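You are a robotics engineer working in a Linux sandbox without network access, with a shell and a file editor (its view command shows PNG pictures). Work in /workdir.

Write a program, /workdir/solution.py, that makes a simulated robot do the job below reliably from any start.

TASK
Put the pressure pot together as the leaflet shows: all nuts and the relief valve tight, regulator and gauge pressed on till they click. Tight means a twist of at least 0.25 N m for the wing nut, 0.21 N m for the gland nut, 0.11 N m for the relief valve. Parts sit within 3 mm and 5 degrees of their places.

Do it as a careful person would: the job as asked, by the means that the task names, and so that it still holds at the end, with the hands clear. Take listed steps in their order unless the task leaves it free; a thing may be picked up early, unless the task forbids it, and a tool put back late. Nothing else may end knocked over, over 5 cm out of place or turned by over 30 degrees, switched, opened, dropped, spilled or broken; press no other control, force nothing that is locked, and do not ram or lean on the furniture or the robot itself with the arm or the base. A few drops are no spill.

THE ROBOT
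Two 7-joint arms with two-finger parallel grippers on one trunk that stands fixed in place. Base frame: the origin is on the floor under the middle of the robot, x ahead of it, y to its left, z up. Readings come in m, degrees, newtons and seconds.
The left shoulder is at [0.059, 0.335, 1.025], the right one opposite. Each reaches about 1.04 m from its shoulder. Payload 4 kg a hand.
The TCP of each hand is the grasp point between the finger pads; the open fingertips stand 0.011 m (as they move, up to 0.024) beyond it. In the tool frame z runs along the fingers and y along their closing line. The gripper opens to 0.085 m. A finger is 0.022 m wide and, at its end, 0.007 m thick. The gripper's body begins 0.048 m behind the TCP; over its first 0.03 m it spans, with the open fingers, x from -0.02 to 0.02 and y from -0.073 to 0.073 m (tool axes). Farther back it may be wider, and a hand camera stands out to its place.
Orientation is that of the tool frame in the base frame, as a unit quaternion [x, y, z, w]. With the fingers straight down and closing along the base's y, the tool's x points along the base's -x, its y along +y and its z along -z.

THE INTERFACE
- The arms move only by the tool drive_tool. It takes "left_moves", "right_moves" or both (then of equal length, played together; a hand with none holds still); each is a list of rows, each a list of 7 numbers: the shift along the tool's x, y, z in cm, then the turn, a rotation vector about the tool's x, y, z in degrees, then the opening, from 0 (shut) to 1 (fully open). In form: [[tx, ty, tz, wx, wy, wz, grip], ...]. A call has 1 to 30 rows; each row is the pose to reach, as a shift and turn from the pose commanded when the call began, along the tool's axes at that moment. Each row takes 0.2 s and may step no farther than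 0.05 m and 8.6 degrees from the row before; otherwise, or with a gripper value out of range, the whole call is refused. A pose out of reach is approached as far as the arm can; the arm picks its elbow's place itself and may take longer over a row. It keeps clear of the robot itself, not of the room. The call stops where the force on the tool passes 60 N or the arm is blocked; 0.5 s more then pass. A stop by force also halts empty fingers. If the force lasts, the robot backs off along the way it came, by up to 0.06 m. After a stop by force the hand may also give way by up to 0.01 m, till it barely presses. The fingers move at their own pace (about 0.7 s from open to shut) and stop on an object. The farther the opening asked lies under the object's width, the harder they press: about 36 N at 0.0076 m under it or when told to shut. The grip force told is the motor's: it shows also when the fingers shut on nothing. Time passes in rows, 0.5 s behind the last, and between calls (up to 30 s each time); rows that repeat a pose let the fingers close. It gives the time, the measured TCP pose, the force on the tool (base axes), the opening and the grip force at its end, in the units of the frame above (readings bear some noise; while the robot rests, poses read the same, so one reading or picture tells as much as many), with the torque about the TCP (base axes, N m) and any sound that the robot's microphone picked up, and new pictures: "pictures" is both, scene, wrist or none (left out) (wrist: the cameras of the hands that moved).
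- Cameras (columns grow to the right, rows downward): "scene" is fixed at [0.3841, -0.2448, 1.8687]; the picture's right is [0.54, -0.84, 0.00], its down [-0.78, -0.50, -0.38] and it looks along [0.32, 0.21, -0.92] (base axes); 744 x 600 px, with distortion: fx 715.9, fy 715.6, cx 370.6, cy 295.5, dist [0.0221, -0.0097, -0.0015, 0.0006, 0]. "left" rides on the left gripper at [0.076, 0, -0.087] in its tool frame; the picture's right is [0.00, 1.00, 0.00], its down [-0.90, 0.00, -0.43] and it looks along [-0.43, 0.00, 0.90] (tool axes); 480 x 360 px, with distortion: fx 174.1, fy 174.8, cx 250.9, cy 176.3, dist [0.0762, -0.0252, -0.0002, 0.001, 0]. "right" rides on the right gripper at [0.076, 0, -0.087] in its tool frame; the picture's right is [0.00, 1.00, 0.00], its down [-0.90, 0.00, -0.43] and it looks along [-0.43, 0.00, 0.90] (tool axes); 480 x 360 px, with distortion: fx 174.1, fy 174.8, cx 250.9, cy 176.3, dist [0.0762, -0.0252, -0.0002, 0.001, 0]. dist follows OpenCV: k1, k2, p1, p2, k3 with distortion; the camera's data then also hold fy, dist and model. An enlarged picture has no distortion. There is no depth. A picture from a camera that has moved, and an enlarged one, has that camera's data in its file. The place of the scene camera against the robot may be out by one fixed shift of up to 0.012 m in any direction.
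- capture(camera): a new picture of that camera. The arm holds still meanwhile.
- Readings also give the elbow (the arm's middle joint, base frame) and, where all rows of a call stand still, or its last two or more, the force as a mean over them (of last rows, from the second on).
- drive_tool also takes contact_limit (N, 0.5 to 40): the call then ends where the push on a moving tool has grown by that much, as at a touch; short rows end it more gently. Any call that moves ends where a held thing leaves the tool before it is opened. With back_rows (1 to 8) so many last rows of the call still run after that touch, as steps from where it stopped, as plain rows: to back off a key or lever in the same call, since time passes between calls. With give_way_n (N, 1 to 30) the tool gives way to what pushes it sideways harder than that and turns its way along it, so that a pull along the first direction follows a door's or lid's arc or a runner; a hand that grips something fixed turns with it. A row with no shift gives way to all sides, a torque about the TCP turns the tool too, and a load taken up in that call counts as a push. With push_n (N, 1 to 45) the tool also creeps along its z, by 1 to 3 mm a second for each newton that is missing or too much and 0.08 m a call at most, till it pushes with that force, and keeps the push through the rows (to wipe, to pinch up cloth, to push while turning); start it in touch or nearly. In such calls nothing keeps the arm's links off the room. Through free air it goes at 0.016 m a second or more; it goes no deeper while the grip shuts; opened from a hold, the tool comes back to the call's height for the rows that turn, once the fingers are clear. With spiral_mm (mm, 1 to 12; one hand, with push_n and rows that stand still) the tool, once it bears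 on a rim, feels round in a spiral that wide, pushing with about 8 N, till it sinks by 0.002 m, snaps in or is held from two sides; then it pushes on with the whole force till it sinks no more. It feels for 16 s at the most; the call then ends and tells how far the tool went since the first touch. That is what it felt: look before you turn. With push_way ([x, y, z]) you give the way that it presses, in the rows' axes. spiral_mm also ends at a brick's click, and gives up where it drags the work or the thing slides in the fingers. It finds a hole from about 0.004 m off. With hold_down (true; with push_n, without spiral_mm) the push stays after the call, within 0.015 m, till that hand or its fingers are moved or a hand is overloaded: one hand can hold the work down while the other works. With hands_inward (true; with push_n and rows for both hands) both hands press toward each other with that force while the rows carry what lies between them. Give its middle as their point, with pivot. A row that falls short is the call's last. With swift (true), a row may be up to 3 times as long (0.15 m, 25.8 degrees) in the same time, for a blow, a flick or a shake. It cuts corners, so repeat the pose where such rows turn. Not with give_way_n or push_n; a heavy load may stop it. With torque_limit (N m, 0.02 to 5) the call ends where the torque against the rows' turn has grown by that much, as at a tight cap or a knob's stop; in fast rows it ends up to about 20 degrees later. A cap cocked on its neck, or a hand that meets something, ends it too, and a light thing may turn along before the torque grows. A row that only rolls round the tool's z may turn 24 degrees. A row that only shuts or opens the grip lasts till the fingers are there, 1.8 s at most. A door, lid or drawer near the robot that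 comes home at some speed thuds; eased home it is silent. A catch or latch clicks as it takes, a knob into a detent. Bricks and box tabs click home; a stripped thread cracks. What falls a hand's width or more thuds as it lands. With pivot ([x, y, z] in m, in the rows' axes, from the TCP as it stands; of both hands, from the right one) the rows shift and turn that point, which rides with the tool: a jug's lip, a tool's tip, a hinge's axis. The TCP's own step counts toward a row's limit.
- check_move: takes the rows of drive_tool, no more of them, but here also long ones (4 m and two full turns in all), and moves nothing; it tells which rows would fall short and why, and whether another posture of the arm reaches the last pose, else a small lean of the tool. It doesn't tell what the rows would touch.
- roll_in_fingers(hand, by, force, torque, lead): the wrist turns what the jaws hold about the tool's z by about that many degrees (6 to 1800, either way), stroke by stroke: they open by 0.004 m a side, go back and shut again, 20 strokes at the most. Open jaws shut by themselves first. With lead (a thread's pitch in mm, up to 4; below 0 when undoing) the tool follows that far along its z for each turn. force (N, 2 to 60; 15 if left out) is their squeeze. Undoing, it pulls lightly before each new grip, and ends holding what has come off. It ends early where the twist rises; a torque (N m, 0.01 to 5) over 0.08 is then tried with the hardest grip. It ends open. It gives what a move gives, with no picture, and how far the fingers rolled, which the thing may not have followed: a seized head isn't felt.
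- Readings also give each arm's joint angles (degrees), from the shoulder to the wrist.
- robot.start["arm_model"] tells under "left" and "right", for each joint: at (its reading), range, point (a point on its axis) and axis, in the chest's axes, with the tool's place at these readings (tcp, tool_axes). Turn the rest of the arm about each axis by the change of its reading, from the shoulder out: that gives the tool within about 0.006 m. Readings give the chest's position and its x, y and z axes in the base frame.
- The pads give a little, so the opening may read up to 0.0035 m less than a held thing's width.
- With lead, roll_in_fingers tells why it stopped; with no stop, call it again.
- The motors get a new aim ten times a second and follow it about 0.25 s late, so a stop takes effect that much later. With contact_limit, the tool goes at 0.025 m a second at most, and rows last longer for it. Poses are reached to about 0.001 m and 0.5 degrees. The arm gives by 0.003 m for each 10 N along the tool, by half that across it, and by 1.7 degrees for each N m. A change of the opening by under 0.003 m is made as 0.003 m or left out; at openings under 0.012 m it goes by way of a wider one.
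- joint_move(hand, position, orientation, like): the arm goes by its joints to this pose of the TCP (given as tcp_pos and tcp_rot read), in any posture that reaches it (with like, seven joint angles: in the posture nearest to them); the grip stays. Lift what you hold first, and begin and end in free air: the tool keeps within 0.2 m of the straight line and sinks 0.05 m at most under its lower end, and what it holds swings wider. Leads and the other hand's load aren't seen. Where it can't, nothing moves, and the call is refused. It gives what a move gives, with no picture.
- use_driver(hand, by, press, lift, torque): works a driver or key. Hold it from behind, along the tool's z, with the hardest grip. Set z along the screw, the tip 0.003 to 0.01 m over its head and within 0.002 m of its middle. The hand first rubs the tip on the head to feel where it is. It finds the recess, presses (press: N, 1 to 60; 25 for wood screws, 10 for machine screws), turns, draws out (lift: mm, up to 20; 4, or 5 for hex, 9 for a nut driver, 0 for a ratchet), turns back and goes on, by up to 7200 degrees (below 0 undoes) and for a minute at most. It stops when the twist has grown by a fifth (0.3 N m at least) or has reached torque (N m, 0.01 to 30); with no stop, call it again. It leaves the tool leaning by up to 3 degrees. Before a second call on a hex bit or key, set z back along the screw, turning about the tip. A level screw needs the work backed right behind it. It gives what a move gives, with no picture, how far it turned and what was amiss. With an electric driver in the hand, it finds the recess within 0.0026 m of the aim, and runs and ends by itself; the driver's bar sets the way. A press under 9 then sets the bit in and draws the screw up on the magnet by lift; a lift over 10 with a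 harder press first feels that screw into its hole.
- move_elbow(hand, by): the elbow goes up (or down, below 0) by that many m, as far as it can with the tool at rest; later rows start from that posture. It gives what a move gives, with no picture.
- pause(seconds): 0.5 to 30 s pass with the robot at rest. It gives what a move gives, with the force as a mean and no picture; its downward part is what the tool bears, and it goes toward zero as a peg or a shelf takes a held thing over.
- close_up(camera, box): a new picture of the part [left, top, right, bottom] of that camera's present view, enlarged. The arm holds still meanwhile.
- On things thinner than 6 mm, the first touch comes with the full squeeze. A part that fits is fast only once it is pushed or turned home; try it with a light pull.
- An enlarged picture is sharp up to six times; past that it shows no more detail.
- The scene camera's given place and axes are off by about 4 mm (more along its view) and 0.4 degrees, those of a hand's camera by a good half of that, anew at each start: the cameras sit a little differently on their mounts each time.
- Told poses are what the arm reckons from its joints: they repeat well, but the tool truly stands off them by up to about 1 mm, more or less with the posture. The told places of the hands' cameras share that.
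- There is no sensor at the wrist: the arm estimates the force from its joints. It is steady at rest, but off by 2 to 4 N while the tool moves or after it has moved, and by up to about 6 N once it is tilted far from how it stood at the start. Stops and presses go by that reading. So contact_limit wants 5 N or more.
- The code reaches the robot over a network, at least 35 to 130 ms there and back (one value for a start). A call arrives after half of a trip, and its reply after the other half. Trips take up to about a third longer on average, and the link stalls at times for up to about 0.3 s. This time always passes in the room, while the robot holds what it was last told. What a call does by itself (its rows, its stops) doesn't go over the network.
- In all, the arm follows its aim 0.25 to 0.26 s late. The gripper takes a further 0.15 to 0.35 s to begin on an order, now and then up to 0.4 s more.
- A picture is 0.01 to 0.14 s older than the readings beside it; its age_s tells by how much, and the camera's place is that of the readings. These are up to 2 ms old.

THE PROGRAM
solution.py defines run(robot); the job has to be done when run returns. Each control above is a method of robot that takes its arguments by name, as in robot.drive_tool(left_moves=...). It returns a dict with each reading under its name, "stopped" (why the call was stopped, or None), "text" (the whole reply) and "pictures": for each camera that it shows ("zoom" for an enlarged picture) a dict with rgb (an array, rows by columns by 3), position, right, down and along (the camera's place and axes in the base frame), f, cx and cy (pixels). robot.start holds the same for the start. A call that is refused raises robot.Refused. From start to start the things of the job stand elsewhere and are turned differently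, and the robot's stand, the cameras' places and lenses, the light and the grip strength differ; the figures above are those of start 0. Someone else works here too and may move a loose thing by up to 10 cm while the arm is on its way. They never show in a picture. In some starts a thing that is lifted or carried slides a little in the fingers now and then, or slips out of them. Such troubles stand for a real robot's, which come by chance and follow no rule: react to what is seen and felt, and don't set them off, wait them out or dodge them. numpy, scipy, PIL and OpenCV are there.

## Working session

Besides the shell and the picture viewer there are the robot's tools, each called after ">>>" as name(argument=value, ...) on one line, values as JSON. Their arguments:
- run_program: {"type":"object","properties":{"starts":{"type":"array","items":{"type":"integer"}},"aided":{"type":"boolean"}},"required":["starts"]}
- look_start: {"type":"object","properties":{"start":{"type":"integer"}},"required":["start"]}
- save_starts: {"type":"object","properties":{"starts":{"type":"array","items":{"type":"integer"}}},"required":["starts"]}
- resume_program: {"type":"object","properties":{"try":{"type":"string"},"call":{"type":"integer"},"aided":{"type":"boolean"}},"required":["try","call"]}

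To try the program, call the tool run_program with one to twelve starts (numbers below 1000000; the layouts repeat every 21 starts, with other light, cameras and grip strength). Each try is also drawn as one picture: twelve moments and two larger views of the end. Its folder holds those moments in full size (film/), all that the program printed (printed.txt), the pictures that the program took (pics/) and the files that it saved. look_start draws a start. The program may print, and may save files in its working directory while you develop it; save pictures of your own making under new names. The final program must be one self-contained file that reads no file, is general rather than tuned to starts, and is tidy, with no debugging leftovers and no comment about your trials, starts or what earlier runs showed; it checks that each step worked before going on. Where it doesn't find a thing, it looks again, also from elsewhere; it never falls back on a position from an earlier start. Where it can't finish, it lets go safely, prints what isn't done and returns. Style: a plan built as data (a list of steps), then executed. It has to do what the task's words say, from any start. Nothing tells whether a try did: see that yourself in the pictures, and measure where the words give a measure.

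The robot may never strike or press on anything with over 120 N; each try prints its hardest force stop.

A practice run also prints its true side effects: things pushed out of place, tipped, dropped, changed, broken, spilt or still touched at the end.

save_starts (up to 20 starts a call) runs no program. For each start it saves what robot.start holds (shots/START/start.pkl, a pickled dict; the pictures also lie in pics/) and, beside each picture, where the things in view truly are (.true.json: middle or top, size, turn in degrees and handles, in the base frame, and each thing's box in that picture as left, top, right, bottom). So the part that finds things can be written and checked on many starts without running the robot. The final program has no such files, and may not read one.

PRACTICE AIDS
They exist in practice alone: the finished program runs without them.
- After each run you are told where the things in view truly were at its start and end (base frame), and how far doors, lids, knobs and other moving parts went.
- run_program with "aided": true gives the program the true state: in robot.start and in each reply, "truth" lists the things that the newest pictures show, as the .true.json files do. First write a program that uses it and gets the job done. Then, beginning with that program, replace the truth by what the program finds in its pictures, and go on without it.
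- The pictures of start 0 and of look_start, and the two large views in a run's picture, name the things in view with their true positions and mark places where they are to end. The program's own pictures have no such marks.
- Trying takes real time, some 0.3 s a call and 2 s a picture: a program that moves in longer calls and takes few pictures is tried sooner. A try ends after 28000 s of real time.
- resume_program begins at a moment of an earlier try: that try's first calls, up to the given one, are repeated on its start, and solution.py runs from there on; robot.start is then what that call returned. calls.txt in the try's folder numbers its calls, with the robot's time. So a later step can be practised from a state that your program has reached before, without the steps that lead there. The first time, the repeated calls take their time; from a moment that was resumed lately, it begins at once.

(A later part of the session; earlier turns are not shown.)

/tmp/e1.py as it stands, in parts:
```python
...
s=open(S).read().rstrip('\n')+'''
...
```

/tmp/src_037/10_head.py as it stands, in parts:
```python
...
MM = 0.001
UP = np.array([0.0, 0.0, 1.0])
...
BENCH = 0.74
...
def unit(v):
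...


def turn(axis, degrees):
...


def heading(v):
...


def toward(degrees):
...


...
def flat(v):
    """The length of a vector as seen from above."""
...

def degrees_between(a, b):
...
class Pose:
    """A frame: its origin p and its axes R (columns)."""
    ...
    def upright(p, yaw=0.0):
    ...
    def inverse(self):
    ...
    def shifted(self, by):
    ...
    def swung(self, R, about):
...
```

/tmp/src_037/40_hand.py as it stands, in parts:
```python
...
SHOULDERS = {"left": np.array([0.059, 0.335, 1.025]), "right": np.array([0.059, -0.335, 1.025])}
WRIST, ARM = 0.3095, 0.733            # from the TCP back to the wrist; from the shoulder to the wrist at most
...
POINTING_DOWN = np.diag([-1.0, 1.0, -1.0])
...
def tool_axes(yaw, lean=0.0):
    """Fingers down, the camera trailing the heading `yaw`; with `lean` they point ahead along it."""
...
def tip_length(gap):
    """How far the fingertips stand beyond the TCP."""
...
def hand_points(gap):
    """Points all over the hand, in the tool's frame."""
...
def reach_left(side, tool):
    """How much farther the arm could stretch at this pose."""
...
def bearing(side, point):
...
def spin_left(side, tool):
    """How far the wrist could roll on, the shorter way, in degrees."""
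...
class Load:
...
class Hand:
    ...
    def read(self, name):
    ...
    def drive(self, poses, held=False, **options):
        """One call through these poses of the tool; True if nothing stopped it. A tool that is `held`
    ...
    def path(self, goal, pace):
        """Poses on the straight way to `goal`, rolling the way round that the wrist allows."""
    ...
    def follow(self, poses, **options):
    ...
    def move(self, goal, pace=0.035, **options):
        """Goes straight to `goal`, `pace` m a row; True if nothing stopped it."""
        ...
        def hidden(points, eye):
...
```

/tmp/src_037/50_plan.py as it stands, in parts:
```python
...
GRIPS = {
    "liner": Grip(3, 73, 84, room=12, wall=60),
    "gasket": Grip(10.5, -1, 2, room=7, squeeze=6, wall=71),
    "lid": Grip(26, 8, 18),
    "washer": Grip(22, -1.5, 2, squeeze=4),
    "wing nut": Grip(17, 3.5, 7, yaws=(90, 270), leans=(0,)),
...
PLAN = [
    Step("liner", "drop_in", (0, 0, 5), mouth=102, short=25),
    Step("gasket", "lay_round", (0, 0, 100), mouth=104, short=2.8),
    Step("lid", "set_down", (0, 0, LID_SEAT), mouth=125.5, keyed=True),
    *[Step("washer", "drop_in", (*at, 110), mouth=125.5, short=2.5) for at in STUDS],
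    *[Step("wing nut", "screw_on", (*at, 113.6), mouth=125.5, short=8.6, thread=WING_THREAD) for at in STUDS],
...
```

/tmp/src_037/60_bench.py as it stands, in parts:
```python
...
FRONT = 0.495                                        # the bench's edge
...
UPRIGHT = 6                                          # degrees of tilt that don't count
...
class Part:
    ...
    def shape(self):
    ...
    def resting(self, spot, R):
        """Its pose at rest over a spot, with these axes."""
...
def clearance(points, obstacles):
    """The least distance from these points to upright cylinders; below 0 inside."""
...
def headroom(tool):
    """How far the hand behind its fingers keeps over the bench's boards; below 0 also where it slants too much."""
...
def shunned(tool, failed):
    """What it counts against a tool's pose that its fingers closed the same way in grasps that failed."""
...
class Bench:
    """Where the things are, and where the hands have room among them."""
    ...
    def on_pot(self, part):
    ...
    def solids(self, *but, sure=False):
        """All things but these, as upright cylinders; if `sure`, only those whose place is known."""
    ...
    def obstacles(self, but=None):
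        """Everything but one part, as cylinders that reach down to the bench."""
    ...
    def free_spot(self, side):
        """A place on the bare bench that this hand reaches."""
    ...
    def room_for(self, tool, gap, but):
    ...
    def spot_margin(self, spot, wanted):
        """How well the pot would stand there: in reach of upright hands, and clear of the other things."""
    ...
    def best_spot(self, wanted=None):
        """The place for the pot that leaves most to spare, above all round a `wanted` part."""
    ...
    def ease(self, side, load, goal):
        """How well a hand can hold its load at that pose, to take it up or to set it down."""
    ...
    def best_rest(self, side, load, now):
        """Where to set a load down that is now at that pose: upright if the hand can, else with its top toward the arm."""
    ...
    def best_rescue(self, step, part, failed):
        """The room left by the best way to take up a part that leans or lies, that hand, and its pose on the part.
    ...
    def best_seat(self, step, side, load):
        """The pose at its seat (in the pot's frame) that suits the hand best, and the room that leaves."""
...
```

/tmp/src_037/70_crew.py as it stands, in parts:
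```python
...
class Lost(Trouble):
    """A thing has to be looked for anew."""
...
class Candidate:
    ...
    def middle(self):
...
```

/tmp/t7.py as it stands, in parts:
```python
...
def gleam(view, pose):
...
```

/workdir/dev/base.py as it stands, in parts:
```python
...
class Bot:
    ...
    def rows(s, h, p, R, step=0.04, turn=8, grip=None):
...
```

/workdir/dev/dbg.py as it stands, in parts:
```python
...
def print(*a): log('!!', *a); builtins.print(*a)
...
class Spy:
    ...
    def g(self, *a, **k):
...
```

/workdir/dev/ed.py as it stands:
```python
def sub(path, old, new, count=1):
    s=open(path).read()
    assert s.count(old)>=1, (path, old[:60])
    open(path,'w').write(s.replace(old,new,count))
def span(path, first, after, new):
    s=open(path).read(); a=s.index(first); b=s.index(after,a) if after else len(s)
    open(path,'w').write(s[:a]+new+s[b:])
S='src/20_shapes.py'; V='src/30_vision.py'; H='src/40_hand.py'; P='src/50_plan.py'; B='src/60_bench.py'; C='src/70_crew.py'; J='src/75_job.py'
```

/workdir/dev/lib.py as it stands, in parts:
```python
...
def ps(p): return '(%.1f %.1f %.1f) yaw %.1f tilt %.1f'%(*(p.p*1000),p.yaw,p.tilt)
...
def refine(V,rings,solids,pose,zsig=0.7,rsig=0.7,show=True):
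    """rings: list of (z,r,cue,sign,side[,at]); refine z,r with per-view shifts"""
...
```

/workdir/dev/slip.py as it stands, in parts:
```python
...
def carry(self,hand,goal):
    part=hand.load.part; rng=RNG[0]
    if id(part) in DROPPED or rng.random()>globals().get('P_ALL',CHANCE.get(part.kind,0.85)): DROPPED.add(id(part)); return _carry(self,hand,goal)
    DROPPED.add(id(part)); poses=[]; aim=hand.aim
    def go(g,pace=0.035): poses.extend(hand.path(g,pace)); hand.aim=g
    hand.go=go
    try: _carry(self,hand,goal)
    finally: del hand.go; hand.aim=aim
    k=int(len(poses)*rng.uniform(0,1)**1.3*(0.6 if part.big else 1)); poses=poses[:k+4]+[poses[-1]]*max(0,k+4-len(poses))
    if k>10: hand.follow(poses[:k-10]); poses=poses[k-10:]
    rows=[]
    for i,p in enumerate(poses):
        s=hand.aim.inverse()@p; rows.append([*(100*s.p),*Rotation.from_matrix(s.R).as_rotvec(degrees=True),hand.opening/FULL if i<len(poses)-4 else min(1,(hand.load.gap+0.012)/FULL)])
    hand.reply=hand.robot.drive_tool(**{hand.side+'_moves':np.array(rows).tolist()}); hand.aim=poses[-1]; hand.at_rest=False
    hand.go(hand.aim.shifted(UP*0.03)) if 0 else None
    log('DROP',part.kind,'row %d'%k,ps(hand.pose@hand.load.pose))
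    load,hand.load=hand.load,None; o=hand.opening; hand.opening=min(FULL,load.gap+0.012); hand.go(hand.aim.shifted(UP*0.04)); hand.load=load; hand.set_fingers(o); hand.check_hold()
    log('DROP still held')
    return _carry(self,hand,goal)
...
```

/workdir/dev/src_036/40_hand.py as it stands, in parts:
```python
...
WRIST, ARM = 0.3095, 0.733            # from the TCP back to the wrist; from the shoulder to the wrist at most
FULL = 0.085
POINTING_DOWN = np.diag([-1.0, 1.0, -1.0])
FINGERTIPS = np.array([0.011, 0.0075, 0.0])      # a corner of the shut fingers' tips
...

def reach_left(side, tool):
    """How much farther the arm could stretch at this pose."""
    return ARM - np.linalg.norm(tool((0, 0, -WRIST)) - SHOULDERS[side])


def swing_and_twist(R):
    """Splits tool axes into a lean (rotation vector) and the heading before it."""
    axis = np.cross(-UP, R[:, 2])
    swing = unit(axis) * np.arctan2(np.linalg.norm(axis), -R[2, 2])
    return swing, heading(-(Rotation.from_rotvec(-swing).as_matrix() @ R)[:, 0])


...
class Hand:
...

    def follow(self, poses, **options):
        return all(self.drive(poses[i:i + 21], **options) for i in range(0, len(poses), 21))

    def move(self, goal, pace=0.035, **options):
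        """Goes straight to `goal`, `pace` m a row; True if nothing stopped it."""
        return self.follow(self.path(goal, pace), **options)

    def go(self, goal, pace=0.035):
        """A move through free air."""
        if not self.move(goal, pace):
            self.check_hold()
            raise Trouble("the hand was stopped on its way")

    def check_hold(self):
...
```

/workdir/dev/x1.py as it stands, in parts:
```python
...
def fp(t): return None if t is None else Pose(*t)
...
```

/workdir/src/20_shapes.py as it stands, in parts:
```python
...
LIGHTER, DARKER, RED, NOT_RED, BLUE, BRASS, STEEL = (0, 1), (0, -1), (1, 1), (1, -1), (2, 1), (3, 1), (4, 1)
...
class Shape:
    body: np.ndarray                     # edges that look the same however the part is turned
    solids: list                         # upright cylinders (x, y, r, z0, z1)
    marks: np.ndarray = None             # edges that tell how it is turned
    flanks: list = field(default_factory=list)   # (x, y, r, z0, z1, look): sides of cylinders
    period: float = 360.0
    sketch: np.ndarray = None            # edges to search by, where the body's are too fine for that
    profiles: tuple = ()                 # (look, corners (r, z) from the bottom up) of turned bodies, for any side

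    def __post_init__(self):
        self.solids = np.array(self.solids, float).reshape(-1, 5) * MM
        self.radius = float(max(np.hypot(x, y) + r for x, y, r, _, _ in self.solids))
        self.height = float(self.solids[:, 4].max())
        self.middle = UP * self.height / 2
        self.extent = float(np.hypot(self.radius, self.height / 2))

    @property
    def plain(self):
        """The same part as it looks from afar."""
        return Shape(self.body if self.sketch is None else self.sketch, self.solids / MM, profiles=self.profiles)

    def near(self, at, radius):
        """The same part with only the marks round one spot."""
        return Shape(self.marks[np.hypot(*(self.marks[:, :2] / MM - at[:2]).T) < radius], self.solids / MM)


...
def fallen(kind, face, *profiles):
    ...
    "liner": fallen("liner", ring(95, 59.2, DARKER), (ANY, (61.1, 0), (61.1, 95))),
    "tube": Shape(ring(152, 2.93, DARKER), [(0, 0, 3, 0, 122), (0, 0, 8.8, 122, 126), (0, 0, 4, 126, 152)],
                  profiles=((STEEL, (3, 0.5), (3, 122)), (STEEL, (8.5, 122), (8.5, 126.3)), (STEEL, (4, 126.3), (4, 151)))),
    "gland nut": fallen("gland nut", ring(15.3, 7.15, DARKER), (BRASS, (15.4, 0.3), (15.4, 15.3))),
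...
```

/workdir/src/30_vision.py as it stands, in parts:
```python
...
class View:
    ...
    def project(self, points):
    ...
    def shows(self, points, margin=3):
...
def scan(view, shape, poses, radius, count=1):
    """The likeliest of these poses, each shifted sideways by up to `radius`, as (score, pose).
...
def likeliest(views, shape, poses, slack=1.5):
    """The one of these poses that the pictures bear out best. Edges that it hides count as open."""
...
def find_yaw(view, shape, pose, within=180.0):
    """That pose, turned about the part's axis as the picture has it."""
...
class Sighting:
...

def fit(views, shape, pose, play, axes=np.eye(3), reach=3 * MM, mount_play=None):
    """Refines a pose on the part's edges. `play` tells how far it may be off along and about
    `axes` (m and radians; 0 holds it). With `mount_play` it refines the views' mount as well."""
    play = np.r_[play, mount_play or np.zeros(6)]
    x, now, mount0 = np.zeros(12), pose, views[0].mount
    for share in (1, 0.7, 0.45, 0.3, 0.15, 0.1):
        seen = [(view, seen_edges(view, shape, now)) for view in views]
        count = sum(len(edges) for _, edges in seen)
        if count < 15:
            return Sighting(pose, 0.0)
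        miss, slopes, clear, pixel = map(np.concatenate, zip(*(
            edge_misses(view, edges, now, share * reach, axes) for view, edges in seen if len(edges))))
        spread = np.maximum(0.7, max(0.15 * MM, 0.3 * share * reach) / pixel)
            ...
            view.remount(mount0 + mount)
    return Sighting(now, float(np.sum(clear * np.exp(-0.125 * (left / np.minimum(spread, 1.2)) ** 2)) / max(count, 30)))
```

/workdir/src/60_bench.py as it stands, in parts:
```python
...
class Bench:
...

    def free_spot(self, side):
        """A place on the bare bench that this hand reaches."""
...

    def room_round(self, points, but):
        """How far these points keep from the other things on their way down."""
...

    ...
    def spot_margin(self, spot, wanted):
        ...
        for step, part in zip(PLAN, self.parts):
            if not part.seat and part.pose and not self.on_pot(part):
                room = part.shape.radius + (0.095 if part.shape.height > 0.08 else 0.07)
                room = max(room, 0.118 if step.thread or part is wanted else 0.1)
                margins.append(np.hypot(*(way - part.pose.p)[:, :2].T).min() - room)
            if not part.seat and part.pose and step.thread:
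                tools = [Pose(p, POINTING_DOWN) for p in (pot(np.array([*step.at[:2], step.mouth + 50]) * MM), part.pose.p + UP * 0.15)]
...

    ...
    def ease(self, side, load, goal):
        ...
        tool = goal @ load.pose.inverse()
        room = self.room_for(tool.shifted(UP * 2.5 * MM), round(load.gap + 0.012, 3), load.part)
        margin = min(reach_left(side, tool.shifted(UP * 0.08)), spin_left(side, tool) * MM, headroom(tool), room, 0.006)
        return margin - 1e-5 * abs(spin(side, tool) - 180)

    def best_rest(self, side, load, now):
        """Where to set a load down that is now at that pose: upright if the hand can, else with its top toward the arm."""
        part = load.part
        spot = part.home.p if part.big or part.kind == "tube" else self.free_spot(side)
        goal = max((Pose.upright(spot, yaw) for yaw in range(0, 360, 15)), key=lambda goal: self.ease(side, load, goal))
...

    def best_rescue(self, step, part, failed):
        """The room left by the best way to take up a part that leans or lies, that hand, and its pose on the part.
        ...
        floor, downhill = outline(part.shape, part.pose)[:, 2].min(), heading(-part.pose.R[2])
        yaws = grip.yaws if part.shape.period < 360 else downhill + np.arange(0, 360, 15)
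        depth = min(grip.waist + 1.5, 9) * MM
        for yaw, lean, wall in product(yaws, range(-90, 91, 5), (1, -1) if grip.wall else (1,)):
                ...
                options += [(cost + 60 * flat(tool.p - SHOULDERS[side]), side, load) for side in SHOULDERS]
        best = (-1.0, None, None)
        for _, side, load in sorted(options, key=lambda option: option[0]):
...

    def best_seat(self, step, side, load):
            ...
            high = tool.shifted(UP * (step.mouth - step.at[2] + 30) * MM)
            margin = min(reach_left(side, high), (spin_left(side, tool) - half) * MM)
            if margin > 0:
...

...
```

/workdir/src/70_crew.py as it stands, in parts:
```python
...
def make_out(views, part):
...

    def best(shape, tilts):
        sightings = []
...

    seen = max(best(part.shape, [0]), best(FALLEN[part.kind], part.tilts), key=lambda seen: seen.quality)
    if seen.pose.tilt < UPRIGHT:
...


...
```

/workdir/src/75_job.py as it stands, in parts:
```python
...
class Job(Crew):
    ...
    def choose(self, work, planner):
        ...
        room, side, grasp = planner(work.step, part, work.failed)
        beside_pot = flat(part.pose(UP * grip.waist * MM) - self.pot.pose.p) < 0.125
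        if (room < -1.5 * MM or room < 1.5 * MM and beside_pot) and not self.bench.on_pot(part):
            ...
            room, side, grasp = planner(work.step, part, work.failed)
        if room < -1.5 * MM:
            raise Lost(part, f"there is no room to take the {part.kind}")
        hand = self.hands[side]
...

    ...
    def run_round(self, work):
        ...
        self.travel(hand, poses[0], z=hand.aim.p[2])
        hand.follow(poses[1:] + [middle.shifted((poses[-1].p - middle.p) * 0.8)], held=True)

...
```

```bash
cd /workdir; cat > /tmp/e.py <<'E'
exec(open('dev/ed.py').read())
sub(S,'''    profiles: tuple = ()                 # (look, corners (r, z) from the bottom up) of turned bodies, for any side
''','''    profiles: tuple = ()                 # (look, corners (r, z) from the bottom up) of turned bodies, for any side
    bar: bool = False                    # whether it shows as a pale bar along its axis
''')
sub(S,"        return Shape(self.body if self.sketch is None else self.sketch, self.solids / MM, profiles=self.profiles)",
"        body = self.body if self.sketch is None else self.sketch\n        return Shape(body, self.solids / MM, profiles=self.profiles, bar=self.bar)")
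sub(S,"(0, 0, 4, 126, 152)],\n","(0, 0, 4, 126, 152)], bar=True,\n")
sub(V,'''def fit(views, shape''','''def gleam(view, shape, pose):
    """The share of a bar's length over which it is paler than what lies to both sides of it."""
    axis = pose(np.outer(np.linspace(0.02, 0.98, 40), UP * shape.height))
    shown = view.shows(axis, 10) & ~view.hidden(axis, view.eye)
    uv = view.project(axis + np.multiply.outer([-8, -2, 0, 2, 8], unit(np.cross(pose.R[:, 2], axis - view.eye))) * MM)
    pale = map_coordinates(view.cues[STEEL[0]], [uv[..., 1], uv[..., 0]], order=1, mode="nearest")
    return np.sum(shown & (pale[1:4].max(0) > pale[::4].max(0) + 0.17)) / max(shown.sum(), 0.7 * len(axis))


def fit(views, shape''')
sub(V,'''    return Sighting(now, float(np.sum(clear * np.exp(-0.125 * (left / np.minimum(spread, 1.2)) ** 2)) / max(count, 30)))''',
'''    quality = np.sum(clear * np.exp(-0.125 * (left / np.minimum(spread, 1.2)) ** 2)) / max(count, 30)
    return Sighting(now, np.sqrt(quality) * np.mean([gleam(view, shape, now) for view in views]) if shape.bar else quality)''')
span(C,"    def best(shape, tilts):","    seen = max(best(part.shape, [0])",'''    def refine(shape, poses):
        guess = likeliest(views, shape, poses, 3)
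        return fit(views, shape, guess, (0.005,) * 3 + (0.2, 0.2, 0.1), reach=(6 if part.big else 3) * MM)

    def best(shape, tilts):
        sightings = []
        for view, tilt in product(views, tilts):
            pose = find_yaw(view, shape, scan(view, shape, part.fallen(spot, [tilt]), part.leeway)[0][1])
            sight = unit(view.eye - pose(shape.middle))
            sightings.append(refine(shape, [pose.shifted(sight * along * MM) for along in range(-20, 21, 2)]))
        pose = likeliest(views, shape, [seen.pose for seen in sightings])
        if shape.bar:
            ways = pose, pose.swung(turn(pose.R[:, 0], 180), pose(shape.middle))
            return refine(shape, [way.shifted(way.R[:, 2] * along * MM) for way in ways for along in range(-70, 71, 2)])
        return next(seen for seen in sightings if seen.pose is pose)

''')
span(H,"    def follow(self, poses","    def go(self, goal",'''    def move(self, goal, pace=0.035, **options):
        """Goes straight to `goal`, `pace` m a row; True if nothing stopped it."""
        for _ in range(6):
            poses = self.path(goal, pace)
            going = self.drive(poses[:21], **options)
            if len(poses) <= 21 or not going:
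                return going
        return False

''')
sub(J,'''        hand.follow(poses[1:] + [middle.shifted((poses[-1].p - middle.p) * 0.8)], held=True)''',
'''        if hand.drive(poses[1:22], held=True):
            hand.drive(poses[22:] + [middle.shifted((poses[-1].p - middle.p) * 0.8)], held=True)''')
sub('dev/slip.py',"if k>10: hand.follow(poses[:k-10]); poses=poses[k-10:]","if k>10: [hand.drive(poses[i:min(i+21,k-10)]) for i in range(0,k-10,21)]; poses=poses[k-10:]")
E
python3 /tmp/e.py; grep -n "follow(" src/* dev/*.py | cut -c1-150; export OMP_NUM_THREADS=1 OPENBLAS_NUM_THREADS=1; python3 /tmp/t6.py; grep -n -B7 -A3 "closed pot isn't" runs/037_start134/log.txt | cut -c1-220 | head -40
```

```text
0.36 t90 d  1 | 0.34 t90 d  1 | 0.30 t61 d 12 | 0.28 t59 d 15 | 0.23 t 0 d 75 | 0.23 t58 d 45 7s
0.19 t 0 d103 | 0.03 t59 d101 | 0.02 t60 d 68 6s
0.31 t61 d  5 | 0.31 t 0 d148 | 0.27 t 0 d149 | 0.26 t86 d 10 | 0.24 t90 d 31 | 0.22 t59 d 41 6s
0.43 t 0 d439 | 0.18 t 0 d545 6s
0.01 t61 d571 | 0.01 t88 d606 | 0.00 t88 d593 7s
0.41 t 0 d439 | 0.33 t 0 d405 | 0.33 t 0 d397 | 0.26 t 0 d174 | 0.20 t 0 d174 | 0.10 t 0 d230 6s
0.47 t89 d  2 | 0.43 t90 d 11 | 0.42 t61 d 10 | 0.40 t84 d 22 | 0.37 t62 d 29 | 0.36 t87 d 36 6s
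0.58 t92 d  1 | 0.47 t64 d 10 | 0.41 t85 d 28 | 0.40 t64 d  9 | 0.37 t89 d 23 | 0.36 t 0 d 90 6s
0.38 t90 d  1 | 0.28 t60 d 13 | 0.21 t60 d 20 | 0.19 t60 d 25 | 0.17 t90 d 47 | 0.17 t89 d 40 6s
0.40 t88 d  2 | 0.38 t 0 d114 | 0.30 t63 d  9 | 0.24 t63 d 39 | 0.23 t63 d 39 | 0.23 t91 d 30 6s
0.69 t 0 d  1 5s
q0.32 t0 d[-33.3 -54.1  67. ]
q0.74 t92 d[-1.8 -0.1  1.4]
q0.72 t92 d[-1.7 -0.3  1.5]
q0.28 t0 d[ 138.2 -580.3   59.1]
q0.27 t0 d[-105.2 -121.8   52.2]
q0.25 t0 d[ -63.1 -389.2   87.5]
604-  #667 t1950 l n21  (685.5 92.7 977.6) yaw65.0 ln83.2 F -3 -0 -1 Mz -0.44 gap12.0/43 q64,68 
605-  #668 t1952 l n4  (687.3 92.0 981.6) yaw48.3 ln90.1 F -4 1 -3 Mz -0.38 gap12.0/43 q64,79 
606-  #669 t1953 l n2  (686.8 93.0 1036.1) yaw48.3 ln90.0 F -4 0 -2 Mz -0.66 gap12.0/42 q64,82 
607-  #670 t1955 l n9  (556.4 -58.7 1044.3) yaw48.4 ln90.0 F -4 1 -2 Mz -0.55 gap12.0/43 q45,86 
608-  tries 0.87 0.87 0.87
609-  fit78 check_load tube (569.6 -43.8 903.3) yaw 63.3 tilt 0.1 q0.87 d+0.3-1.4+0.0 TRUE-0.6-1.2+0.7 y+0 t1
610-  fit79 check_pot closed pot (594.6 -41.6 740.0) yaw 3.3 tilt 0.0 q0.00 d+0.0+0.0+0.0 TRUE+1.4-0.4+0.0 y-0 t0
611:!! trouble: the closed pot isn't where it was
612-> recover
613-> search
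614-  #674 t1963 l n21  (416.1 290.6 1037.7) yaw142.6 ln25.5 F 0 1 0 Mz -0.12 gap12.0/43 q113,-1 
--
637-  #695 t2009 r n13  (359.2 -429.0 1029.1) yaw179.8 ln0.3 F 1 -1 -0 Mz -0.08 gap85.2/0 q106,11 
638-> carry left 
639-  #696 t2014 l n21  (493.8 55.3 1041.1) yaw86.7 ln64.5 F -2 1 -0 Mz -0.27 gap12.0/42 q81,26 
640-  #697 t2016 l n9  (543.1 -81.8 1043.0) yaw52.0 ln88.1 F -3 1 -2 Mz -0.54 gap12.0/43 q35,72 left hand out of reach, approached as far as the arm can: row 8 (row 8: the arm would meet the other arm; short by 0.007 m a
641-  tries 0.86
642-  fit86 check_load tube (558.7 -75.5 902.2) yaw 63.9 tilt 3.7 q0.86 d-0.1-0.1+0.0 TRUE-1.7+3.5-0.2 y+0 t4
643-  fit87 check_pot closed pot (584.6 -73.5 740.0) yaw 3.9 tilt 0.0 q0.00 d+0.0+0.0+0.0 TRUE+0.4+0.5+0.0 y+0 t0
644:!! trouble: the closed pot isn't where it was
645-> recover
646-> search
647-  #701 t2022 l n21  (411.8 283.6 1038.0) yaw143.4 ln24.7 F -1 1 -1 Mz -0.38 gap12.0/43 q113,-1 
--
657-  #709 t2046 r n13  (360.4 -429.4 1029.4) yaw-179.9 ln0.3 F 0 1 0 Mz -0.12 gap85.2/0 q106,-6 
658-> carry left 
659-  #710 t2051 l n21  (493.7 55.0 1042.3) yaw86.7 ln64.0 F -2 1 -2 Mz -0.29 gap12.0/43 q81,27 
660-  #711 t2053 l n9  (542.4 -82.2 1043.8) yaw52.2 ln87.8 F -3 2 -2 Mz -0.63 gap12.0/43 q36,71 left hand out of reach, approached as far as the arm can: row 8 (row 8: the arm would meet the other arm; short by 0.007 m a
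661-  tries 0.86
662-  fit90 check_load tube (557.8 -77.6 903.0) yaw 63.6 tilt 4.2 q0.86 d-0.2-0.2+0.0 TRUE-1.8+4.6+0.0 y+0 t5
663-  fit91 check_pot closed pot (584.6 -73.9 740.0) yaw 3.8 tilt 0.0 q0.00 d+0.0+0.0+0.0 TRUE+0.4+0.9+0.0 y+0 t0
664:!! trouble: the closed pot isn't where it was
665:RESULT 9 tube FAIL the closed pot isn't where it was 554 calls 1354s 
666-> put_back left
667-  #715 t2058 l n13  (668.4 118.5 1038.3) yaw78.1 ln85.7 F -5 -1 -3 Mz -0.84 gap12.0/43 q7,85 left hand out of reach, approached as far as the arm can: row 11 (row 11: joint 4, 6 at its end (1 is at the shoulder); sho
668-  #717 t2060 l n5  (669.0 120.4 1034.2) yaw78.5 ln85.7 F -4 -0 -2 Mz -1.01 gap12.0/43 q4,86 left hand out of reach, approached as far as the arm can: row 1 (row 1: joint 4, 6 at its end (1 is at the shoulder); short 
```

```bash
cd /workdir; cat > /tmp/e.py <<'E'
exec(open('dev/ed.py').read())
span(H,"def reach_left(side, tool):","def swing_and_twist",'''def reach_left(side, tool):
    """How much farther the arm could stretch at this pose; less where the wrist is bent hard or near the other arm."""
    wrist, shoulder = tool((0, 0, -WRIST)), SHOULDERS[side]
    left = ARM - np.linalg.norm(wrist - shoulder)
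    bend = degrees_between(unit(wrist - shoulder), tool.R[:, 2]) - 60 * np.sqrt(max(left, 0))
    return min(left, 5 * (BEND - bend) * MM, np.sign(shoulder[1]) * wrist[1] + 0.26)


''')
sub(H,"FULL = 0.085\n","BEND = 120                            # degrees: how far the wrist bends\nFULL = 0.085\n")
sub(B,"margin = min(reach_left(side, high), (spin_left(side, tool) - half) * MM)","margin = min(reach_left(side, high), (spin_left(side, tool) - half) * MM, headroom(tool))")
span(B,"        depth = min(grip.waist + 1.5, 9) * MM","        best = (-1.0, None, None)",'''        tips, depth = tip_length(grip.width * MM), min(grip.waist + 1.5, 9) * MM
        fingers, waist = hand_points((grip.width + 2 * grip.room) * MM), part.pose(UP * grip.waist * MM)
        for yaw, lean, wall in product(yaws, range(-90, 91, 5), (1, -1) if grip.wall else (1,)):
            R = part.pose.R @ tool_axes(yaw, lean)
            slant, slope = degrees_between(R[:, 2], -UP), abs(R[2, 1])
            for aside in (0, 6, -6) if slant < 56 and slope < 0.5 else ():
                tool = Pose(waist + R @ [aside * MM, wall * grip.wall * MM, depth - tips], R)
                rise = max(floor - 0.5 * MM - tool(fingers)[:, 2].min(), 0)
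                if depth + rise * R[2, 2] > 1.5 * MM and abs(aside * MM + rise * R[2, 0]) < 8 * MM:
                    load = Load(part, tool.shifted(UP * rise).inverse() @ part.pose, grip.width * MM)
                    stands = headroom(Pose(UP * BENCH) @ load.pose.inverse()) > 0
                    cost = 0.5 * (slant + abs(lean)) + 100 * slope + 3 * (rise / MM + abs(aside)) + 80 * (not stands)
                    options += [(cost + shunned(tool, failed) + 60 * flat(tool.p - SHOULDERS[side]), side, load) for side in SHOULDERS]
''')
span(B,"            if not part.seat and part.pose and not self.on_pot(part):","            if not part.seat and part.pose and step.thread:",'''            if not part.seat and part.pose and not self.on_pot(part):
                room = part.shape.radius + (0.095 if part.shape.height > 0.08 else 0.07)
                room = max(room, 0.118 if step.thread or part is wanted else 0.1) + 0.03 * flat(part.pose.R[:, 2])
                margins.append(np.hypot(*(way - part.waist)[:, :2].T).min() - room)
''')
sub(B,'''    @property
    def leeway(self):''','''    @property
    def waist(self):
        return self.pose(UP * GRIPS[self.kind].waist * MM)

    @property
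    def leeway(self):''')
sub(B,"fingers, waist = hand_points((grip.width + 2 * grip.room) * MM), part.pose(UP * grip.waist * MM)","fingers = hand_points((grip.width + 2 * grip.room) * MM)")
sub(B,"tool = Pose(waist + R @","tool = Pose(part.waist + R @")
sub(J,"beside_pot = flat(part.pose(UP * grip.waist * MM) - self.pot.pose.p) < 0.125","beside_pot = flat(part.waist - self.pot.pose.p) < 0.15")
E
python3 /tmp/e.py; cat > /tmp/r1.py <<'E'
exec(open('/workdir/dev/lib.py').read())
def bench(run,key):
    st=pickle.load(open('/workdir/runs/%s/state_%s.pkl'%(run,key),'rb')); fp=lambda t: None if t is None else Pose(*t)
    b=Bench(); b.pot.kind=st['pot'][0]; b.pot.pose=fp(st['pot'][1]); b.pot.missing=False; b.parts=[Part(k,fp(a),False,fp(h[0] if h else a),fp(c)) for k,a,c,*h in st['parts']]; b.stands=np.array(st['stands']); b.boards=np.array(st['boards']); return b
def say(b,step,part,failed=[]):
    t=time.time(); room,side,g=b.best_rescue(step,part,failed)
    if g is None: print('none'); return
    tool=part.pose@g; ld=Load(part,g.inverse(),GRIPS[part.kind].width*MM)
    print(part.kind,'room %.1f'%(room*1000),side,'slant %.0f lean %.0f slope %.2f'%(180-tool.tilt,180-g.tilt,tool.R[2,1]),'waist in tool',np.round(tool.inverse()(part.waist)*1000,1),'seat %.1f'%(b.best_seat(step,side,ld)[0]*1000),'%.1fs'%(time.time()-t))
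def lean(p,tilt,az): return Pose(np.array(p)*MM,turn(UP,az)@turn((0,1,0),tilt))
if __name__=='__main__':
    b=bench('037_start134',13); p=[q for q in b.parts if q.kind=='regulator'][0]; p.pose=lean((653,54,756),90,-102); st=PLAN[-1]
    say(b,st,p); s=b.best_spot(p); print(b.pot.pose.p,s,b.spot_margin(b.pot.pose.p,p),b.spot_margin(s,p)); b.pot.pose=Pose(s,b.pot.pose.R); say(b,st,p)
    b=bench('035_start134',3); W=[q for q in b.parts if q.kind=='washer']; p=min(W,key=lambda q:flat(q.pose.p-[0.526,-0.168,0])); print([ps(q.pose) for q in b.parts if q.kind=='wing nut'])
    for az in (-60,120): p.pose=lean((598.6,-224.8,754.3),31,az); say(b,PLAN[3],p)
    b=bench('035_start134',9); p=[q for q in b.parts if q.kind=='tube'][0]
    for az in range(0,360,45): p.pose=p.resting(np.array([0.68,0.2,0.74]),lean((0,0,0),88,az).R); print(az,end=' '); say(b,PLAN[9],p)
E
export OMP_NUM_THREADS=1 OPENBLAS_NUM_THREADS=1; python3 /tmp/r1.py
```

```text
regulator room -17.8 right slant 0 lean 90 slope 0.00 waist in tool [-6.  0. 15.] seat -33.0 9.8s
[ 0.585  -0.0735  0.7399] [ 0.555 -0.12   0.74 ] -0.04781820562228439 -0.03399662314557236
regulator room 4.9 left slant 0 lean 90 slope 0.00 waist in tool [ 0. -0. 15.] seat -33.0 3.2s
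['(588.4 -166.3 748.0) yaw 1.9 tilt 0.0', '(590.6 -231.3 748.0) yaw 2.0 tilt 0.0', '(592.9 -296.4 748.0) yaw 2.0 tilt 0.0']
washer room 2.1 right slant 15 lean 25 slope 0.26 waist in tool [ 0.1 -0.3 22.3] seat -1.8 3.0s
washer room 0.4 left slant 13 lean 20 slope 0.13 waist in tool [ 5.8 -0.1 21.9] seat 10.4 9.4s
0 tube room 5.4 left slant 3 lean 85 slope 0.00 waist in tool [ 0.   0.  15.8] seat -28.0 0.7s
45 tube room 4.7 left slant 3 lean 85 slope -0.00 waist in tool [-0.   0.  15.8] seat -28.0 0.5s
90 tube room 5.0 left slant 33 lean 55 slope 0.00 waist in tool [-1.5 -0.  18.1] seat 2.0 0.2s
135 tube room 2.5 left slant 33 lean 55 slope -0.00 waist in tool [-6.  -0.  15.8] seat 0.7 0.2s
180 tube room 5.9 left slant 8 lean 80 slope -0.00 waist in tool [-0.   0.  15.8] seat -23.0 1.3s
225 tube room 5.3 left slant 8 lean 80 slope -0.00 waist in tool [-0.  -0.  15.8] seat -23.0 1.9s
270 tube room 4.9 left slant 3 lean 85 slope -0.00 waist in tool [ 0.  -0.  15.8] seat -28.0 1.3s
315 tube room 5.7 left slant 3 lean 85 slope 0.00 waist in tool [ 0.  -0.  15.8] seat -28.0 0.8s
```

```bash
cd /workdir; cat > /tmp/e.py <<'E'
exec(open('dev/ed.py').read())
sub(B,'''        room = self.room_for(tool.shifted(UP * 2.5 * MM), round(load.gap + 0.012, 3), load.part)
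        margin = min(reach_left(side, tool.shifted(UP * 0.08)), spin_left(side, tool) * MM, headroom(tool), room, 0.006)
''','''        margin = min(reach_left(side, tool.shifted(UP * 0.08)), spin_left(side, tool) * MM, headroom(tool), 0.006)
        if margin > -5 * MM:
            margin = min(margin, self.room_for(tool.shifted(UP * 2.5 * MM), round(load.gap + 0.012, 3), load.part))
''')
E
python3 /tmp/e.py; cat > /tmp/r2.py <<'E'
src=open('/tmp/r1.py').read(); exec(src[:src.index("if __name__")])
from multiprocessing import Pool
import os
def chain(a):
    run,key,seed=a; rng=np.random.default_rng(seed*100+key+int(run[-3:])); b=bench(run,key); step=PLAN[key]; t0=time.time()
    part=[q for q in b.parts if q.kind==step.kind and not q.seat][0]; home=part.pose.p; pot=b.pot.pose.p; way=np.sign(home[1]-pot[1])
    via=pot+toward(way*40)*0.15
    for _ in range(500):
        s=rng.uniform(0,1.1); spot=home+(via-home)*s+rng.normal(0,0.025,3); spot[2]=BENCH
        pose=part.resting(spot,turn(UP,rng.uniform(0,360))@turn((0,1,0),88))
        ax=pose(np.outer(np.linspace(0,1,12),UP*part.shape.height)); O=np.vstack([b.stands*[1,1,.7,1,1],b.solids(part)]); O=O[O[:,3]<BENCH+0.03]
        if spot[0]>FRONT+0.02 and clearance(ax,O)>min(part.shape.radius,0.015): break
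    part.pose=pose; out='%s %-9s (%.0f %.0f) az%4.0f:'%(run[-3:],step.kind,*(spot[:2]*1000),heading(pose.R[:,2])); grip=GRIPS[step.kind]
    for n in range(4):
        planner=b.best_rescue if part.pose.tilt>6 else b.best_grasp
        room,side,g=planner(step,part,[])
        if room<-1.5*MM or room<1.5*MM and flat(part.waist-b.pot.pose.p)<0.15:
            s=b.best_spot(part)
            if not b.spot_margin(b.pot.pose.p,part)>min(b.spot_margin(s,part)-2.5*MM,0.012): out+=' pot->(%.0f %.0f)'%tuple(s[:2]*1000); b.pot.pose=Pose(s,b.pot.pose.R); room,side,g=planner(step,part,[])
        if room<-1.5*MM: return out+' NO ROOM %.0f'%(room*1000)
        out+=' %s r%.0f l%.0f'%(side[0],room*1000,180-g.tilt)
        if part.pose.tilt<=6: return out+' ok %.0fs'%(time.time()-t0)
        ld=Load(part,g.inverse(),grip.width*MM); now=part.pose; part.pose=None
        if step.kind=='tube' and b.best_seat(step,side,ld)[0]>0: return out+' direct ok %.0fs'%(time.time()-t0)
        goal=b.best_rest(side,ld,now); out+=' ->(%.0f %.0f t%.0f e%.0f)'%(*(goal(part.shape.middle)[:2]*1000),goal.tilt,b.ease(side,ld,goal)*1000); part.pose=goal
    return out+' LOOP'
if __name__=='__main__':
    T=[(os.path.basename(r),k,s) for r in sorted(glob.glob('/workdir/runs/035_*')) for k in map(int,sys.argv[2:]) for s in (int(sys.argv[1]),) if os.path.exists(r+'/state_%d.pkl'%k)]
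    with Pool(2) as p: print('\n'.join(p.map(chain,T,chunksize=1)))
E
export OMP_NUM_THREADS=1 OPENBLAS_NUM_THREADS=1; time python3 /tmp/r2.py 0 9 10 11 12 13
```

```text
134 tube      (669 187) az-105: l r5 l85 ->(705 180 t88 e6) l r6 l80 ->(705 180 t88 e6) l r6 l80 ->(705 180 t88 e6) l r6 l80 ->(705 180 t88 e6) LOOP
134 gland nut (669 72) az 106: l r5 l50 ->(705 180 t0 e6) l r9 l0 ok 1s
134 valve     (662 45) az -43: pot->(555 -120) r r5 l55 ->(555 -430 t0 e2) r r6 l0 ok 4s
134 gauge     (684 47) az -34: pot->(560 -120) l r5 l85 ->(705 180 t88 e5) l r3 l35 ->(705 180 t0 e5) l r7 l10 ok 4s
134 regulator (808 -35) az -81: NO ROOM -6
135 tube      (652 124) az 106: l r5 l85 ->(715 170 t88 e6) l r3 l55 direct ok 2s
135 gland nut (649 116) az -43: l r4 l85 ->(715 170 t88 e5) l r3 l35 ->(715 170 t0 e5) l r9 l0 ok 3s
135 valve     (666 104) az -34: l r6 l85 ->(715 170 t88 e5) l r5 l55 ->(715 170 t0 e2) l r6 l0 ok 3s
135 gauge     (706 90) az -81: l r-1 l90 ->(715 170 t88 e5) l r2 l55 ->(715 170 t88 e6) l r6 l45 ->(715 170 t0 e3) l r11 l0 ok 10s
135 regulator (629 186) az 139: l r4 l35 ->(715 170 t0 e5) l r12 l0 ok 1s
137 tube      (680 118) az -34: l r6 l90 ->(705 180 t88 e3) l r6 l80 ->(705 180 t88 e6) r r3 l55 direct ok 3s
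137 gland nut (725 71) az -81: NO ROOM -3
137 valve     (636 206) az 139: l r4 l55 ->(705 180 t0 e2) l r6 l0 ok 1s
137 gauge     (564 141) az 165: l r4 l35 ->(705 180 t0 e5) l r11 l0 ok 2s
137 regulator (580 236) az-113: l r5 l50 ->(705 180 t0 e5) l r5 l0 ok 2s
138 tube      (789 127) az -81: NO ROOM -7
138 gland nut (675 250) az 139: l r3 l35 ->(705 260 t0 e5) l r9 l0 ok 1s
138 valve     (568 222) az 165: NO ROOM -4
138 gauge     (571 144) az-113: pot->(660 -120) l r3 l35 ->(685 110 t0 e5) r r11 l20 ok 14s
138 regulator (632 139) az 170: pot->(660 -120) l r4 l35 ->(685 110 t0 e5) r r5 l20 ok 8s
139 tube      (709 204) az 142: l r6 l55 direct ok 0s
139 gland nut (626 242) az 165: l r3 l55 ->(715 180 t88 e6) l r4 l35 ->(715 180 t0 e5) l r9 l0 ok 1s
139 valve     (594 223) az-113: l r5 l55 ->(715 180 t0 e2) l r6 l0 ok 1s
139 gauge     (608 50) az 170: pot->(555 -120) l r4 l35 ->(715 180 t0 e5) l r5 l30 ok 13s
139 regulator (597 116) az-165: l r6 l85 ->(715 180 t88 e6) l r4 l35 ->(715 180 t0 e5) l r12 l0 ok 9s
140 tube      (687 154) az -30: l r6 l90 ->(705 150 t88 e3) l r6 l80 ->(705 150 t88 e6) l r6 l55 direct ok 3s
140 gland nut (606 369) az-113: l r2 l80 ->(705 150 t88 e6) l r4 l40 ->(705 150 t0 e-0) l r9 l0 ok 3s
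140 valve     (607 153) az 170: l r4 l80 ->(705 150 t88 e6) l r6 l40 ->(705 150 t0 e3) l r6 l0 ok 2s
140 gauge     (598 144) az-165: l r3 l65 ->(705 150 t88 e6) l r4 l35 ->(705 150 t0 e5) l r11 l0 ok 6s
140 regulator (696 85) az 138: l r4 l35 ->(705 150 t0 e5) l r12 l0 ok 1s
142 tube      (667 73) az  -1: l r6 l90 ->(725 280 t88 e3) l r5 l55 direct ok 1s
142 gland nut (652 49) az-124: pot->(555 -120) l r5 l70 ->(725 280 t88 e6) l r4 l35 ->(725 280 t0 e5) l r9 l0 ok 11s
142 valve     (683 100) az 138: l r2 l90 ->(725 280 t88 e6) l r6 l40 ->(725 280 t0 e3) l r6 l0 ok 2s
142 gauge     (638 113) az -33: l r6 l85 ->(725 280 t88 e5) l r3 l35 ->(725 280 t0 e5) l r12 l0 ok 4s
142 regulator (588 154) az  89: l r3 l35 ->(725 280 t0 e5) l r12 l0 ok 1s
143 tube      (602 290) az-165: l r6 l55 direct ok 0s
143 gland nut (680 112) az 138: l r6 l80 ->(725 220 t88 e6) l r4 l35 ->(725 220 t0 e4) l r9 l0 ok 3s
143 valve     (627 162) az -33: l r0 l85 ->(725 220 t88 e5) l r5 l55 ->(725 220 t0 e2) l r6 l0 ok 4s
143 gauge     (577 119) az  89: l r4 l50 ->(725 220 t0 e6) l r7 l0 ok 2s
143 regulator (597 163) az  92: l r3 l35 ->(725 220 t0 e5) l r12 l0 ok 1s
144 tube      (697 72) az 138: l r6 l55 direct ok 0s
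144 gland nut (649 181) az -33: NO ROOM -6
144 valve     (613 225) az  89: NO ROOM -2
144 gauge     (664 162) az  92: l r2 l50 ->(725 450 t0 e6) l r7 l0 ok 2s
144 regulator (629 204) az 119: l r3 l35 ->(725 450 t0 e5) l r12 l0 ok 1s
real	1m17.212s
user	2m3.864s
sys	0m27.337s
```

```bash
cd /workdir; cat > /tmp/e.py <<'E'
exec(open('dev/ed.py').read())
span(B,"    def free_spot(self, side):","    def room_round",'''    def free_spots(self, side):
        """Places on the bare bench that this hand reaches, the best first."""
        taken = np.vstack([self.obstacles(), self.boards])

        def worth(spot):
            room = (np.hypot(*(taken[:, :2] - spot[:2]).T) - taken[:, 2] - 0.5 * (taken[:, 4] - BENCH)).min()
            reach = reach_left(side, Pose(spot + UP * 0.22, POINTING_DOWN))
            return min(room, 0.07, 5 * reach) - 0.03 * flat(spot - self.pot.pose.p)
        spots = [np.array([x, y, BENCH]) for x in np.arange(FRONT + 0.06, 0.8, 0.015) for y in np.arange(-0.5, 0.5, 0.02)]
        return sorted(spots, key=worth, reverse=True)[:25]

''')
span(B,"        part = load.part\n        spot = part.home.p if part.big","    def best_rescue",'''        part, spots = load.part, self.free_spots(side)
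        spot = part.home.p if part.big or part.kind == "tube" else spots[0]
        goal = max((Pose.upright(spot, yaw) for yaw in range(0, 360, 15)), key=lambda goal: self.ease(side, load, goal))
        if headroom(goal @ load.pose.inverse()) > 0:
            return goal

        def worth(lying):
            R = tool_axes(heading(lying.R[:, 2]), -42)
            anew = Pose(lying(UP * GRIPS[part.kind].waist * MM) - R[:, 2] * 0.02, R)
            return min(self.ease(side, load, lying), self.room_for(anew, 0.05, part) - 4 * MM, 2 * MM)
        return max((part.resting(spot, turn(UP, bearing(side, spot) + yaw - heading(now.R[:, 2])) @ now.R)
                    for spot in spots for yaw in (180, 150, 210, 120, 240)), key=worth)

''')
sub(B,"else downhill + np.arange(0, 360, 15)","else downhill + np.arange(0, 360, 10)")
sub(B,"if slant < 56 and slope < 0.5 else ()","if slant < 56 and slope < 0.55 else ()")
sub(J,"        if room < -1.5 * MM:\n            raise Lost(part, f\"there is no room","        if room < (-1.5 if part.pose.tilt < UPRIGHT else -5) * MM:\n            raise Lost(part, f\"there is no room")
sub('/tmp/r2.py',"if room<-1.5*MM: return","if room<(-1.5 if part.pose.tilt<6 else -5)*MM: return")
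E
python3 /tmp/e.py; export OMP_NUM_THREADS=1 OPENBLAS_NUM_THREADS=1; (python3 /tmp/r2.py 0 9 10 11 12 13; python3 /tmp/r2.py 77 9 10 11 12 13 ) > /tmp/o.txt; grep -c "ok" /tmp/o.txt; grep -v " ok" /tmp/o.txt; grep "t88.*t88" /tmp/o.txt; grep tube /tmp/o.txt | cut -c1-150
```

```text
82
134 regulator (808 -35) az -81: NO ROOM -7
138 tube      (789 127) az -81: NO ROOM -7
144 gland nut (649 181) az -33: NO ROOM -6
135 gland nut (594 297) az-144: l r3 l65 ->(720 200 t88 e6) l r6 l45 ->(720 200 t88 e6) l r6 l45 ->(720 200 t88 e6) l r6 l45 ->(720 200 t88 e6) LOOP
140 tube      (627 127) az 107: pot->(635 0) NO ROOM -7
140 valve     (608 245) az  93: NO ROOM -6
142 valve     (638 202) az -86: pot->(660 0) NO ROOM -6
144 gland nut (654 129) az-123: l r5 l75 ->(720 480 t88 e6) l r6 l45 ->(720 480 t88 e6) l r6 l45 ->(720 480 t88 e6) l r6 l45 ->(720 480 t88 e6) LOOP
135 gland nut (594 297) az-144: l r3 l65 ->(720 200 t88 e6) l r6 l45 ->(720 200 t88 e6) l r6 l45 ->(720 200 t88 e6) l r6 l45 ->(720 200 t88 e6) LOOP
143 gland nut (613 184) az  22: l r1 l80 ->(720 260 t88 e5) l r6 l45 ->(720 260 t88 e6) l r3 l35 ->(720 260 t0 e5) l r9 l0 ok 6s
144 gland nut (654 129) az-123: l r5 l75 ->(720 480 t88 e6) l r6 l45 ->(720 480 t88 e6) l r6 l45 ->(720 480 t88 e6) l r6 l45 ->(720 480 t88 e6) LOOP
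134 tube      (669 187) az-105: l r5 l85 ->(720 240 t88 e5) l r5 l55 direct ok 5s
135 tube      (652 124) az 106: l r5 l85 ->(720 200 t88 e5) l r5 l55 direct ok 3s
137 tube      (680 118) az -34: l r6 l90 ->(705 180 t88 e5) l r5 l55 direct ok 2s
138 tube      (789 127) az -81: NO ROOM -7
139 tube      (709 204) az 142: l r6 l55 direct ok 0s
140 tube      (687 154) az -30: l r6 l90 ->(705 160 t88 e5) l r5 l55 direct ok 2s
142 tube      (667 73) az  -1: l r6 l90 ->(735 320 t88 e5) l r5 l55 direct ok 2s
143 tube      (602 290) az-165: l r6 l55 direct ok 0s
144 tube      (697 72) az 138: l r6 l55 direct ok 0s
134 tube      (644 194) az -91: r r2 l80 ->(585 -440 t88 e6) r r6 l55 direct ok 4s
135 tube      (704 81) az-179: pot->(555 -120) l r3 l55 direct ok 11s
137 tube      (681 225) az 129: l r5 l55 direct ok 0s
138 tube      (683 268) az  40: l r5 l85 ->(720 260 t88 e6) l r6 l55 direct ok 3s
139 tube      (615 228) az  99: l r-1 l85 ->(705 260 t88 e5) l r5 l55 direct ok 4s
140 tube      (627 127) az 107: pot->(635 0) NO ROOM -7
142 tube      (654 139) az-135: pot->(555 -120) l r5 l55 direct ok 8s
143 tube      (698 101) az-119: pot->(555 -120) l r5 l80 ->(720 240 t88 e5) l r5 l55 direct ok 11s
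144 tube      (629 227) az  22: l r6 l85 ->(720 480 t88 e5) l r5 l55 direct ok 1s
```

```bash
cd /workdir; cat > /tmp/r3.py <<'E'
src=open('/tmp/r1.py').read(); exec(src[:src.index("if __name__")])
def why(run,key,xy,az):
    b=bench(run,key); step=PLAN[key]; part=[q for q in b.parts if q.kind==step.kind and not q.seat][0]
    part.pose=part.resting(np.array([*xy,740])*MM,turn(UP,az)@turn((0,1,0),88)); rows=[]; _e=b.ease
    def ease(side,load,goal):
        tool=goal@load.pose.inverse(); m=_e(side,load,goal)
        rows.append((m,side,180-tool.tilt,180-load.pose.inverse().tilt,tool.R[2,1],reach_left(side,tool.shifted(UP*0.08))*1000,spin_left(side,tool),headroom(tool)*1000,b.room_for(tool.shifted(UP*2.5*MM),round(load.gap+0.012,3),part)*1000,headroom(Pose(UP*BENCH)@load.pose.inverse())*1000)); return m
    b.ease=ease; b.best_rescue(step,part,[]); print(step.kind,len(rows))
    for r in sorted(rows,key=lambda r:-r[0])[:3]+[r for r in rows if r[1]=='left'][:3]: print('   %.4f %s slant %.0f lean %.0f slope %.2f reach %.0f spin %.0f head %.0f room %.0f stands %.0f'%r)
why('035_start135',10,(720,200),168.5)
why('035_start138',9,(789,127),-81)
why('035_start134',13,(808,-35),-81)
why('035_start144',10,(649,181),-33)
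why('035_start140',11,(608,245),93)
E
export OMP_NUM_THREADS=1 OPENBLAS_NUM_THREADS=1; python3 /tmp/r3.py
```

```text
gland nut 140
   0.0060 left slant 43 lean 45 slope -0.00 reach 277 spin 152 head 14 room 9 stands -15
   0.0004 left slant 49 lean 40 slope 0.17 reach 302 spin 152 head 8 room 0 stands 1
   -0.0001 left slant 54 lean 35 slope 0.17 reach 313 spin 151 head 3 room -0 stands 5
   -0.0074 left slant 53 lean 35 slope -0.00 reach 318 spin 152 head 4 room -7 stands 9
   -0.0297 left slant 48 lean 40 slope 0.00 reach 299 spin -28 head -15 room -9 stands 17
   -0.0297 left slant 43 lean 45 slope 0.00 reach 277 spin -28 head -3 room -9 stands 12
tube 644
   -0.0069 right slant 20 lean 85 slope 0.34 reach -6 spin 82 head 24 room -30 stands -28
   -0.0072 right slant 20 lean 85 slope -0.34 reach -6 spin 42 head 24 room -30 stands -28
   -0.0074 right slant 51 lean 40 slope 0.34 reach 10 spin 55 head -3 room -6 stands 17
   -0.1605 left slant 33 lean 55 slope -0.00 reach -159 spin 23 head 24 room -2 stands 2
   -0.1597 left slant 33 lean 55 slope 0.00 reach -159 spin 101 head 19 room -2 stands 2
   -0.1740 left slant 38 lean 50 slope -0.00 reach -173 spin 22 head 19 room -0 stands 7
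regulator 908
   -0.0071 right slant 55 lean 35 slope 0.34 reach 5 spin 44 head -6 room -24 stands 22
   -0.0071 right slant 55 lean 35 slope 0.34 reach 3 spin 44 head -6 room -21 stands 22
   -0.0071 right slant 55 lean 35 slope 0.34 reach 1 spin 43 head -6 room -19 stands 22
   -0.2322 left slant 33 lean 55 slope 0.00 reach -232 spin 107 head 21 room -5 stands 2
   -0.2481 left slant 38 lean 50 slope -0.00 reach -247 spin 16 head 19 room -5 stands 7
   -0.2472 left slant 38 lean 50 slope 0.00 reach -247 spin 108 head 9 room -5 stands 7
gland nut 892
   -0.0060 right slant 10 lean 90 slope -0.17 reach -5 spin 78 head 39 room -18 stands -69
   -0.0063 right slant 10 lean 90 slope 0.17 reach -5 spin 46 head 39 room -18 stands -113
   -0.0067 left slant 13 lean 80 slope -0.17 reach 55 spin -5 head 38 room -18 stands -101
   -0.0720 left slant 38 lean 50 slope 0.00 reach -72 spin 138 head 9 room -19 stands 6
   -0.0916 left slant 43 lean 45 slope 0.00 reach -91 spin 138 head -3 room -19 stands 12
   -0.1099 left slant 48 lean 40 slope 0.00 reach -110 spin 139 head -15 room -19 stands 17
valve 652
   -0.0058 left slant 43 lean 45 slope 0.00 reach 178 spin 73 head -5 room -14 stands 12
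   -0.0058 left slant 43 lean 45 slope 0.00 reach 179 spin 72 head -5 room -14 stands 12
   -0.0061 left slant 32 lean 75 slope 0.50 reach 24 spin 71 head 8 room -5 stands -84
   -0.0141 left slant 33 lean 55 slope 0.00 reach 181 spin 68 head 18 room -13 stands 2
   -0.0139 left slant 38 lean 50 slope 0.00 reach 180 spin 70 head 7 room -13 stands 7
   -0.0058 left slant 43 lean 45 slope 0.00 reach 179 spin 72 head -5 room -14 stands 12
```

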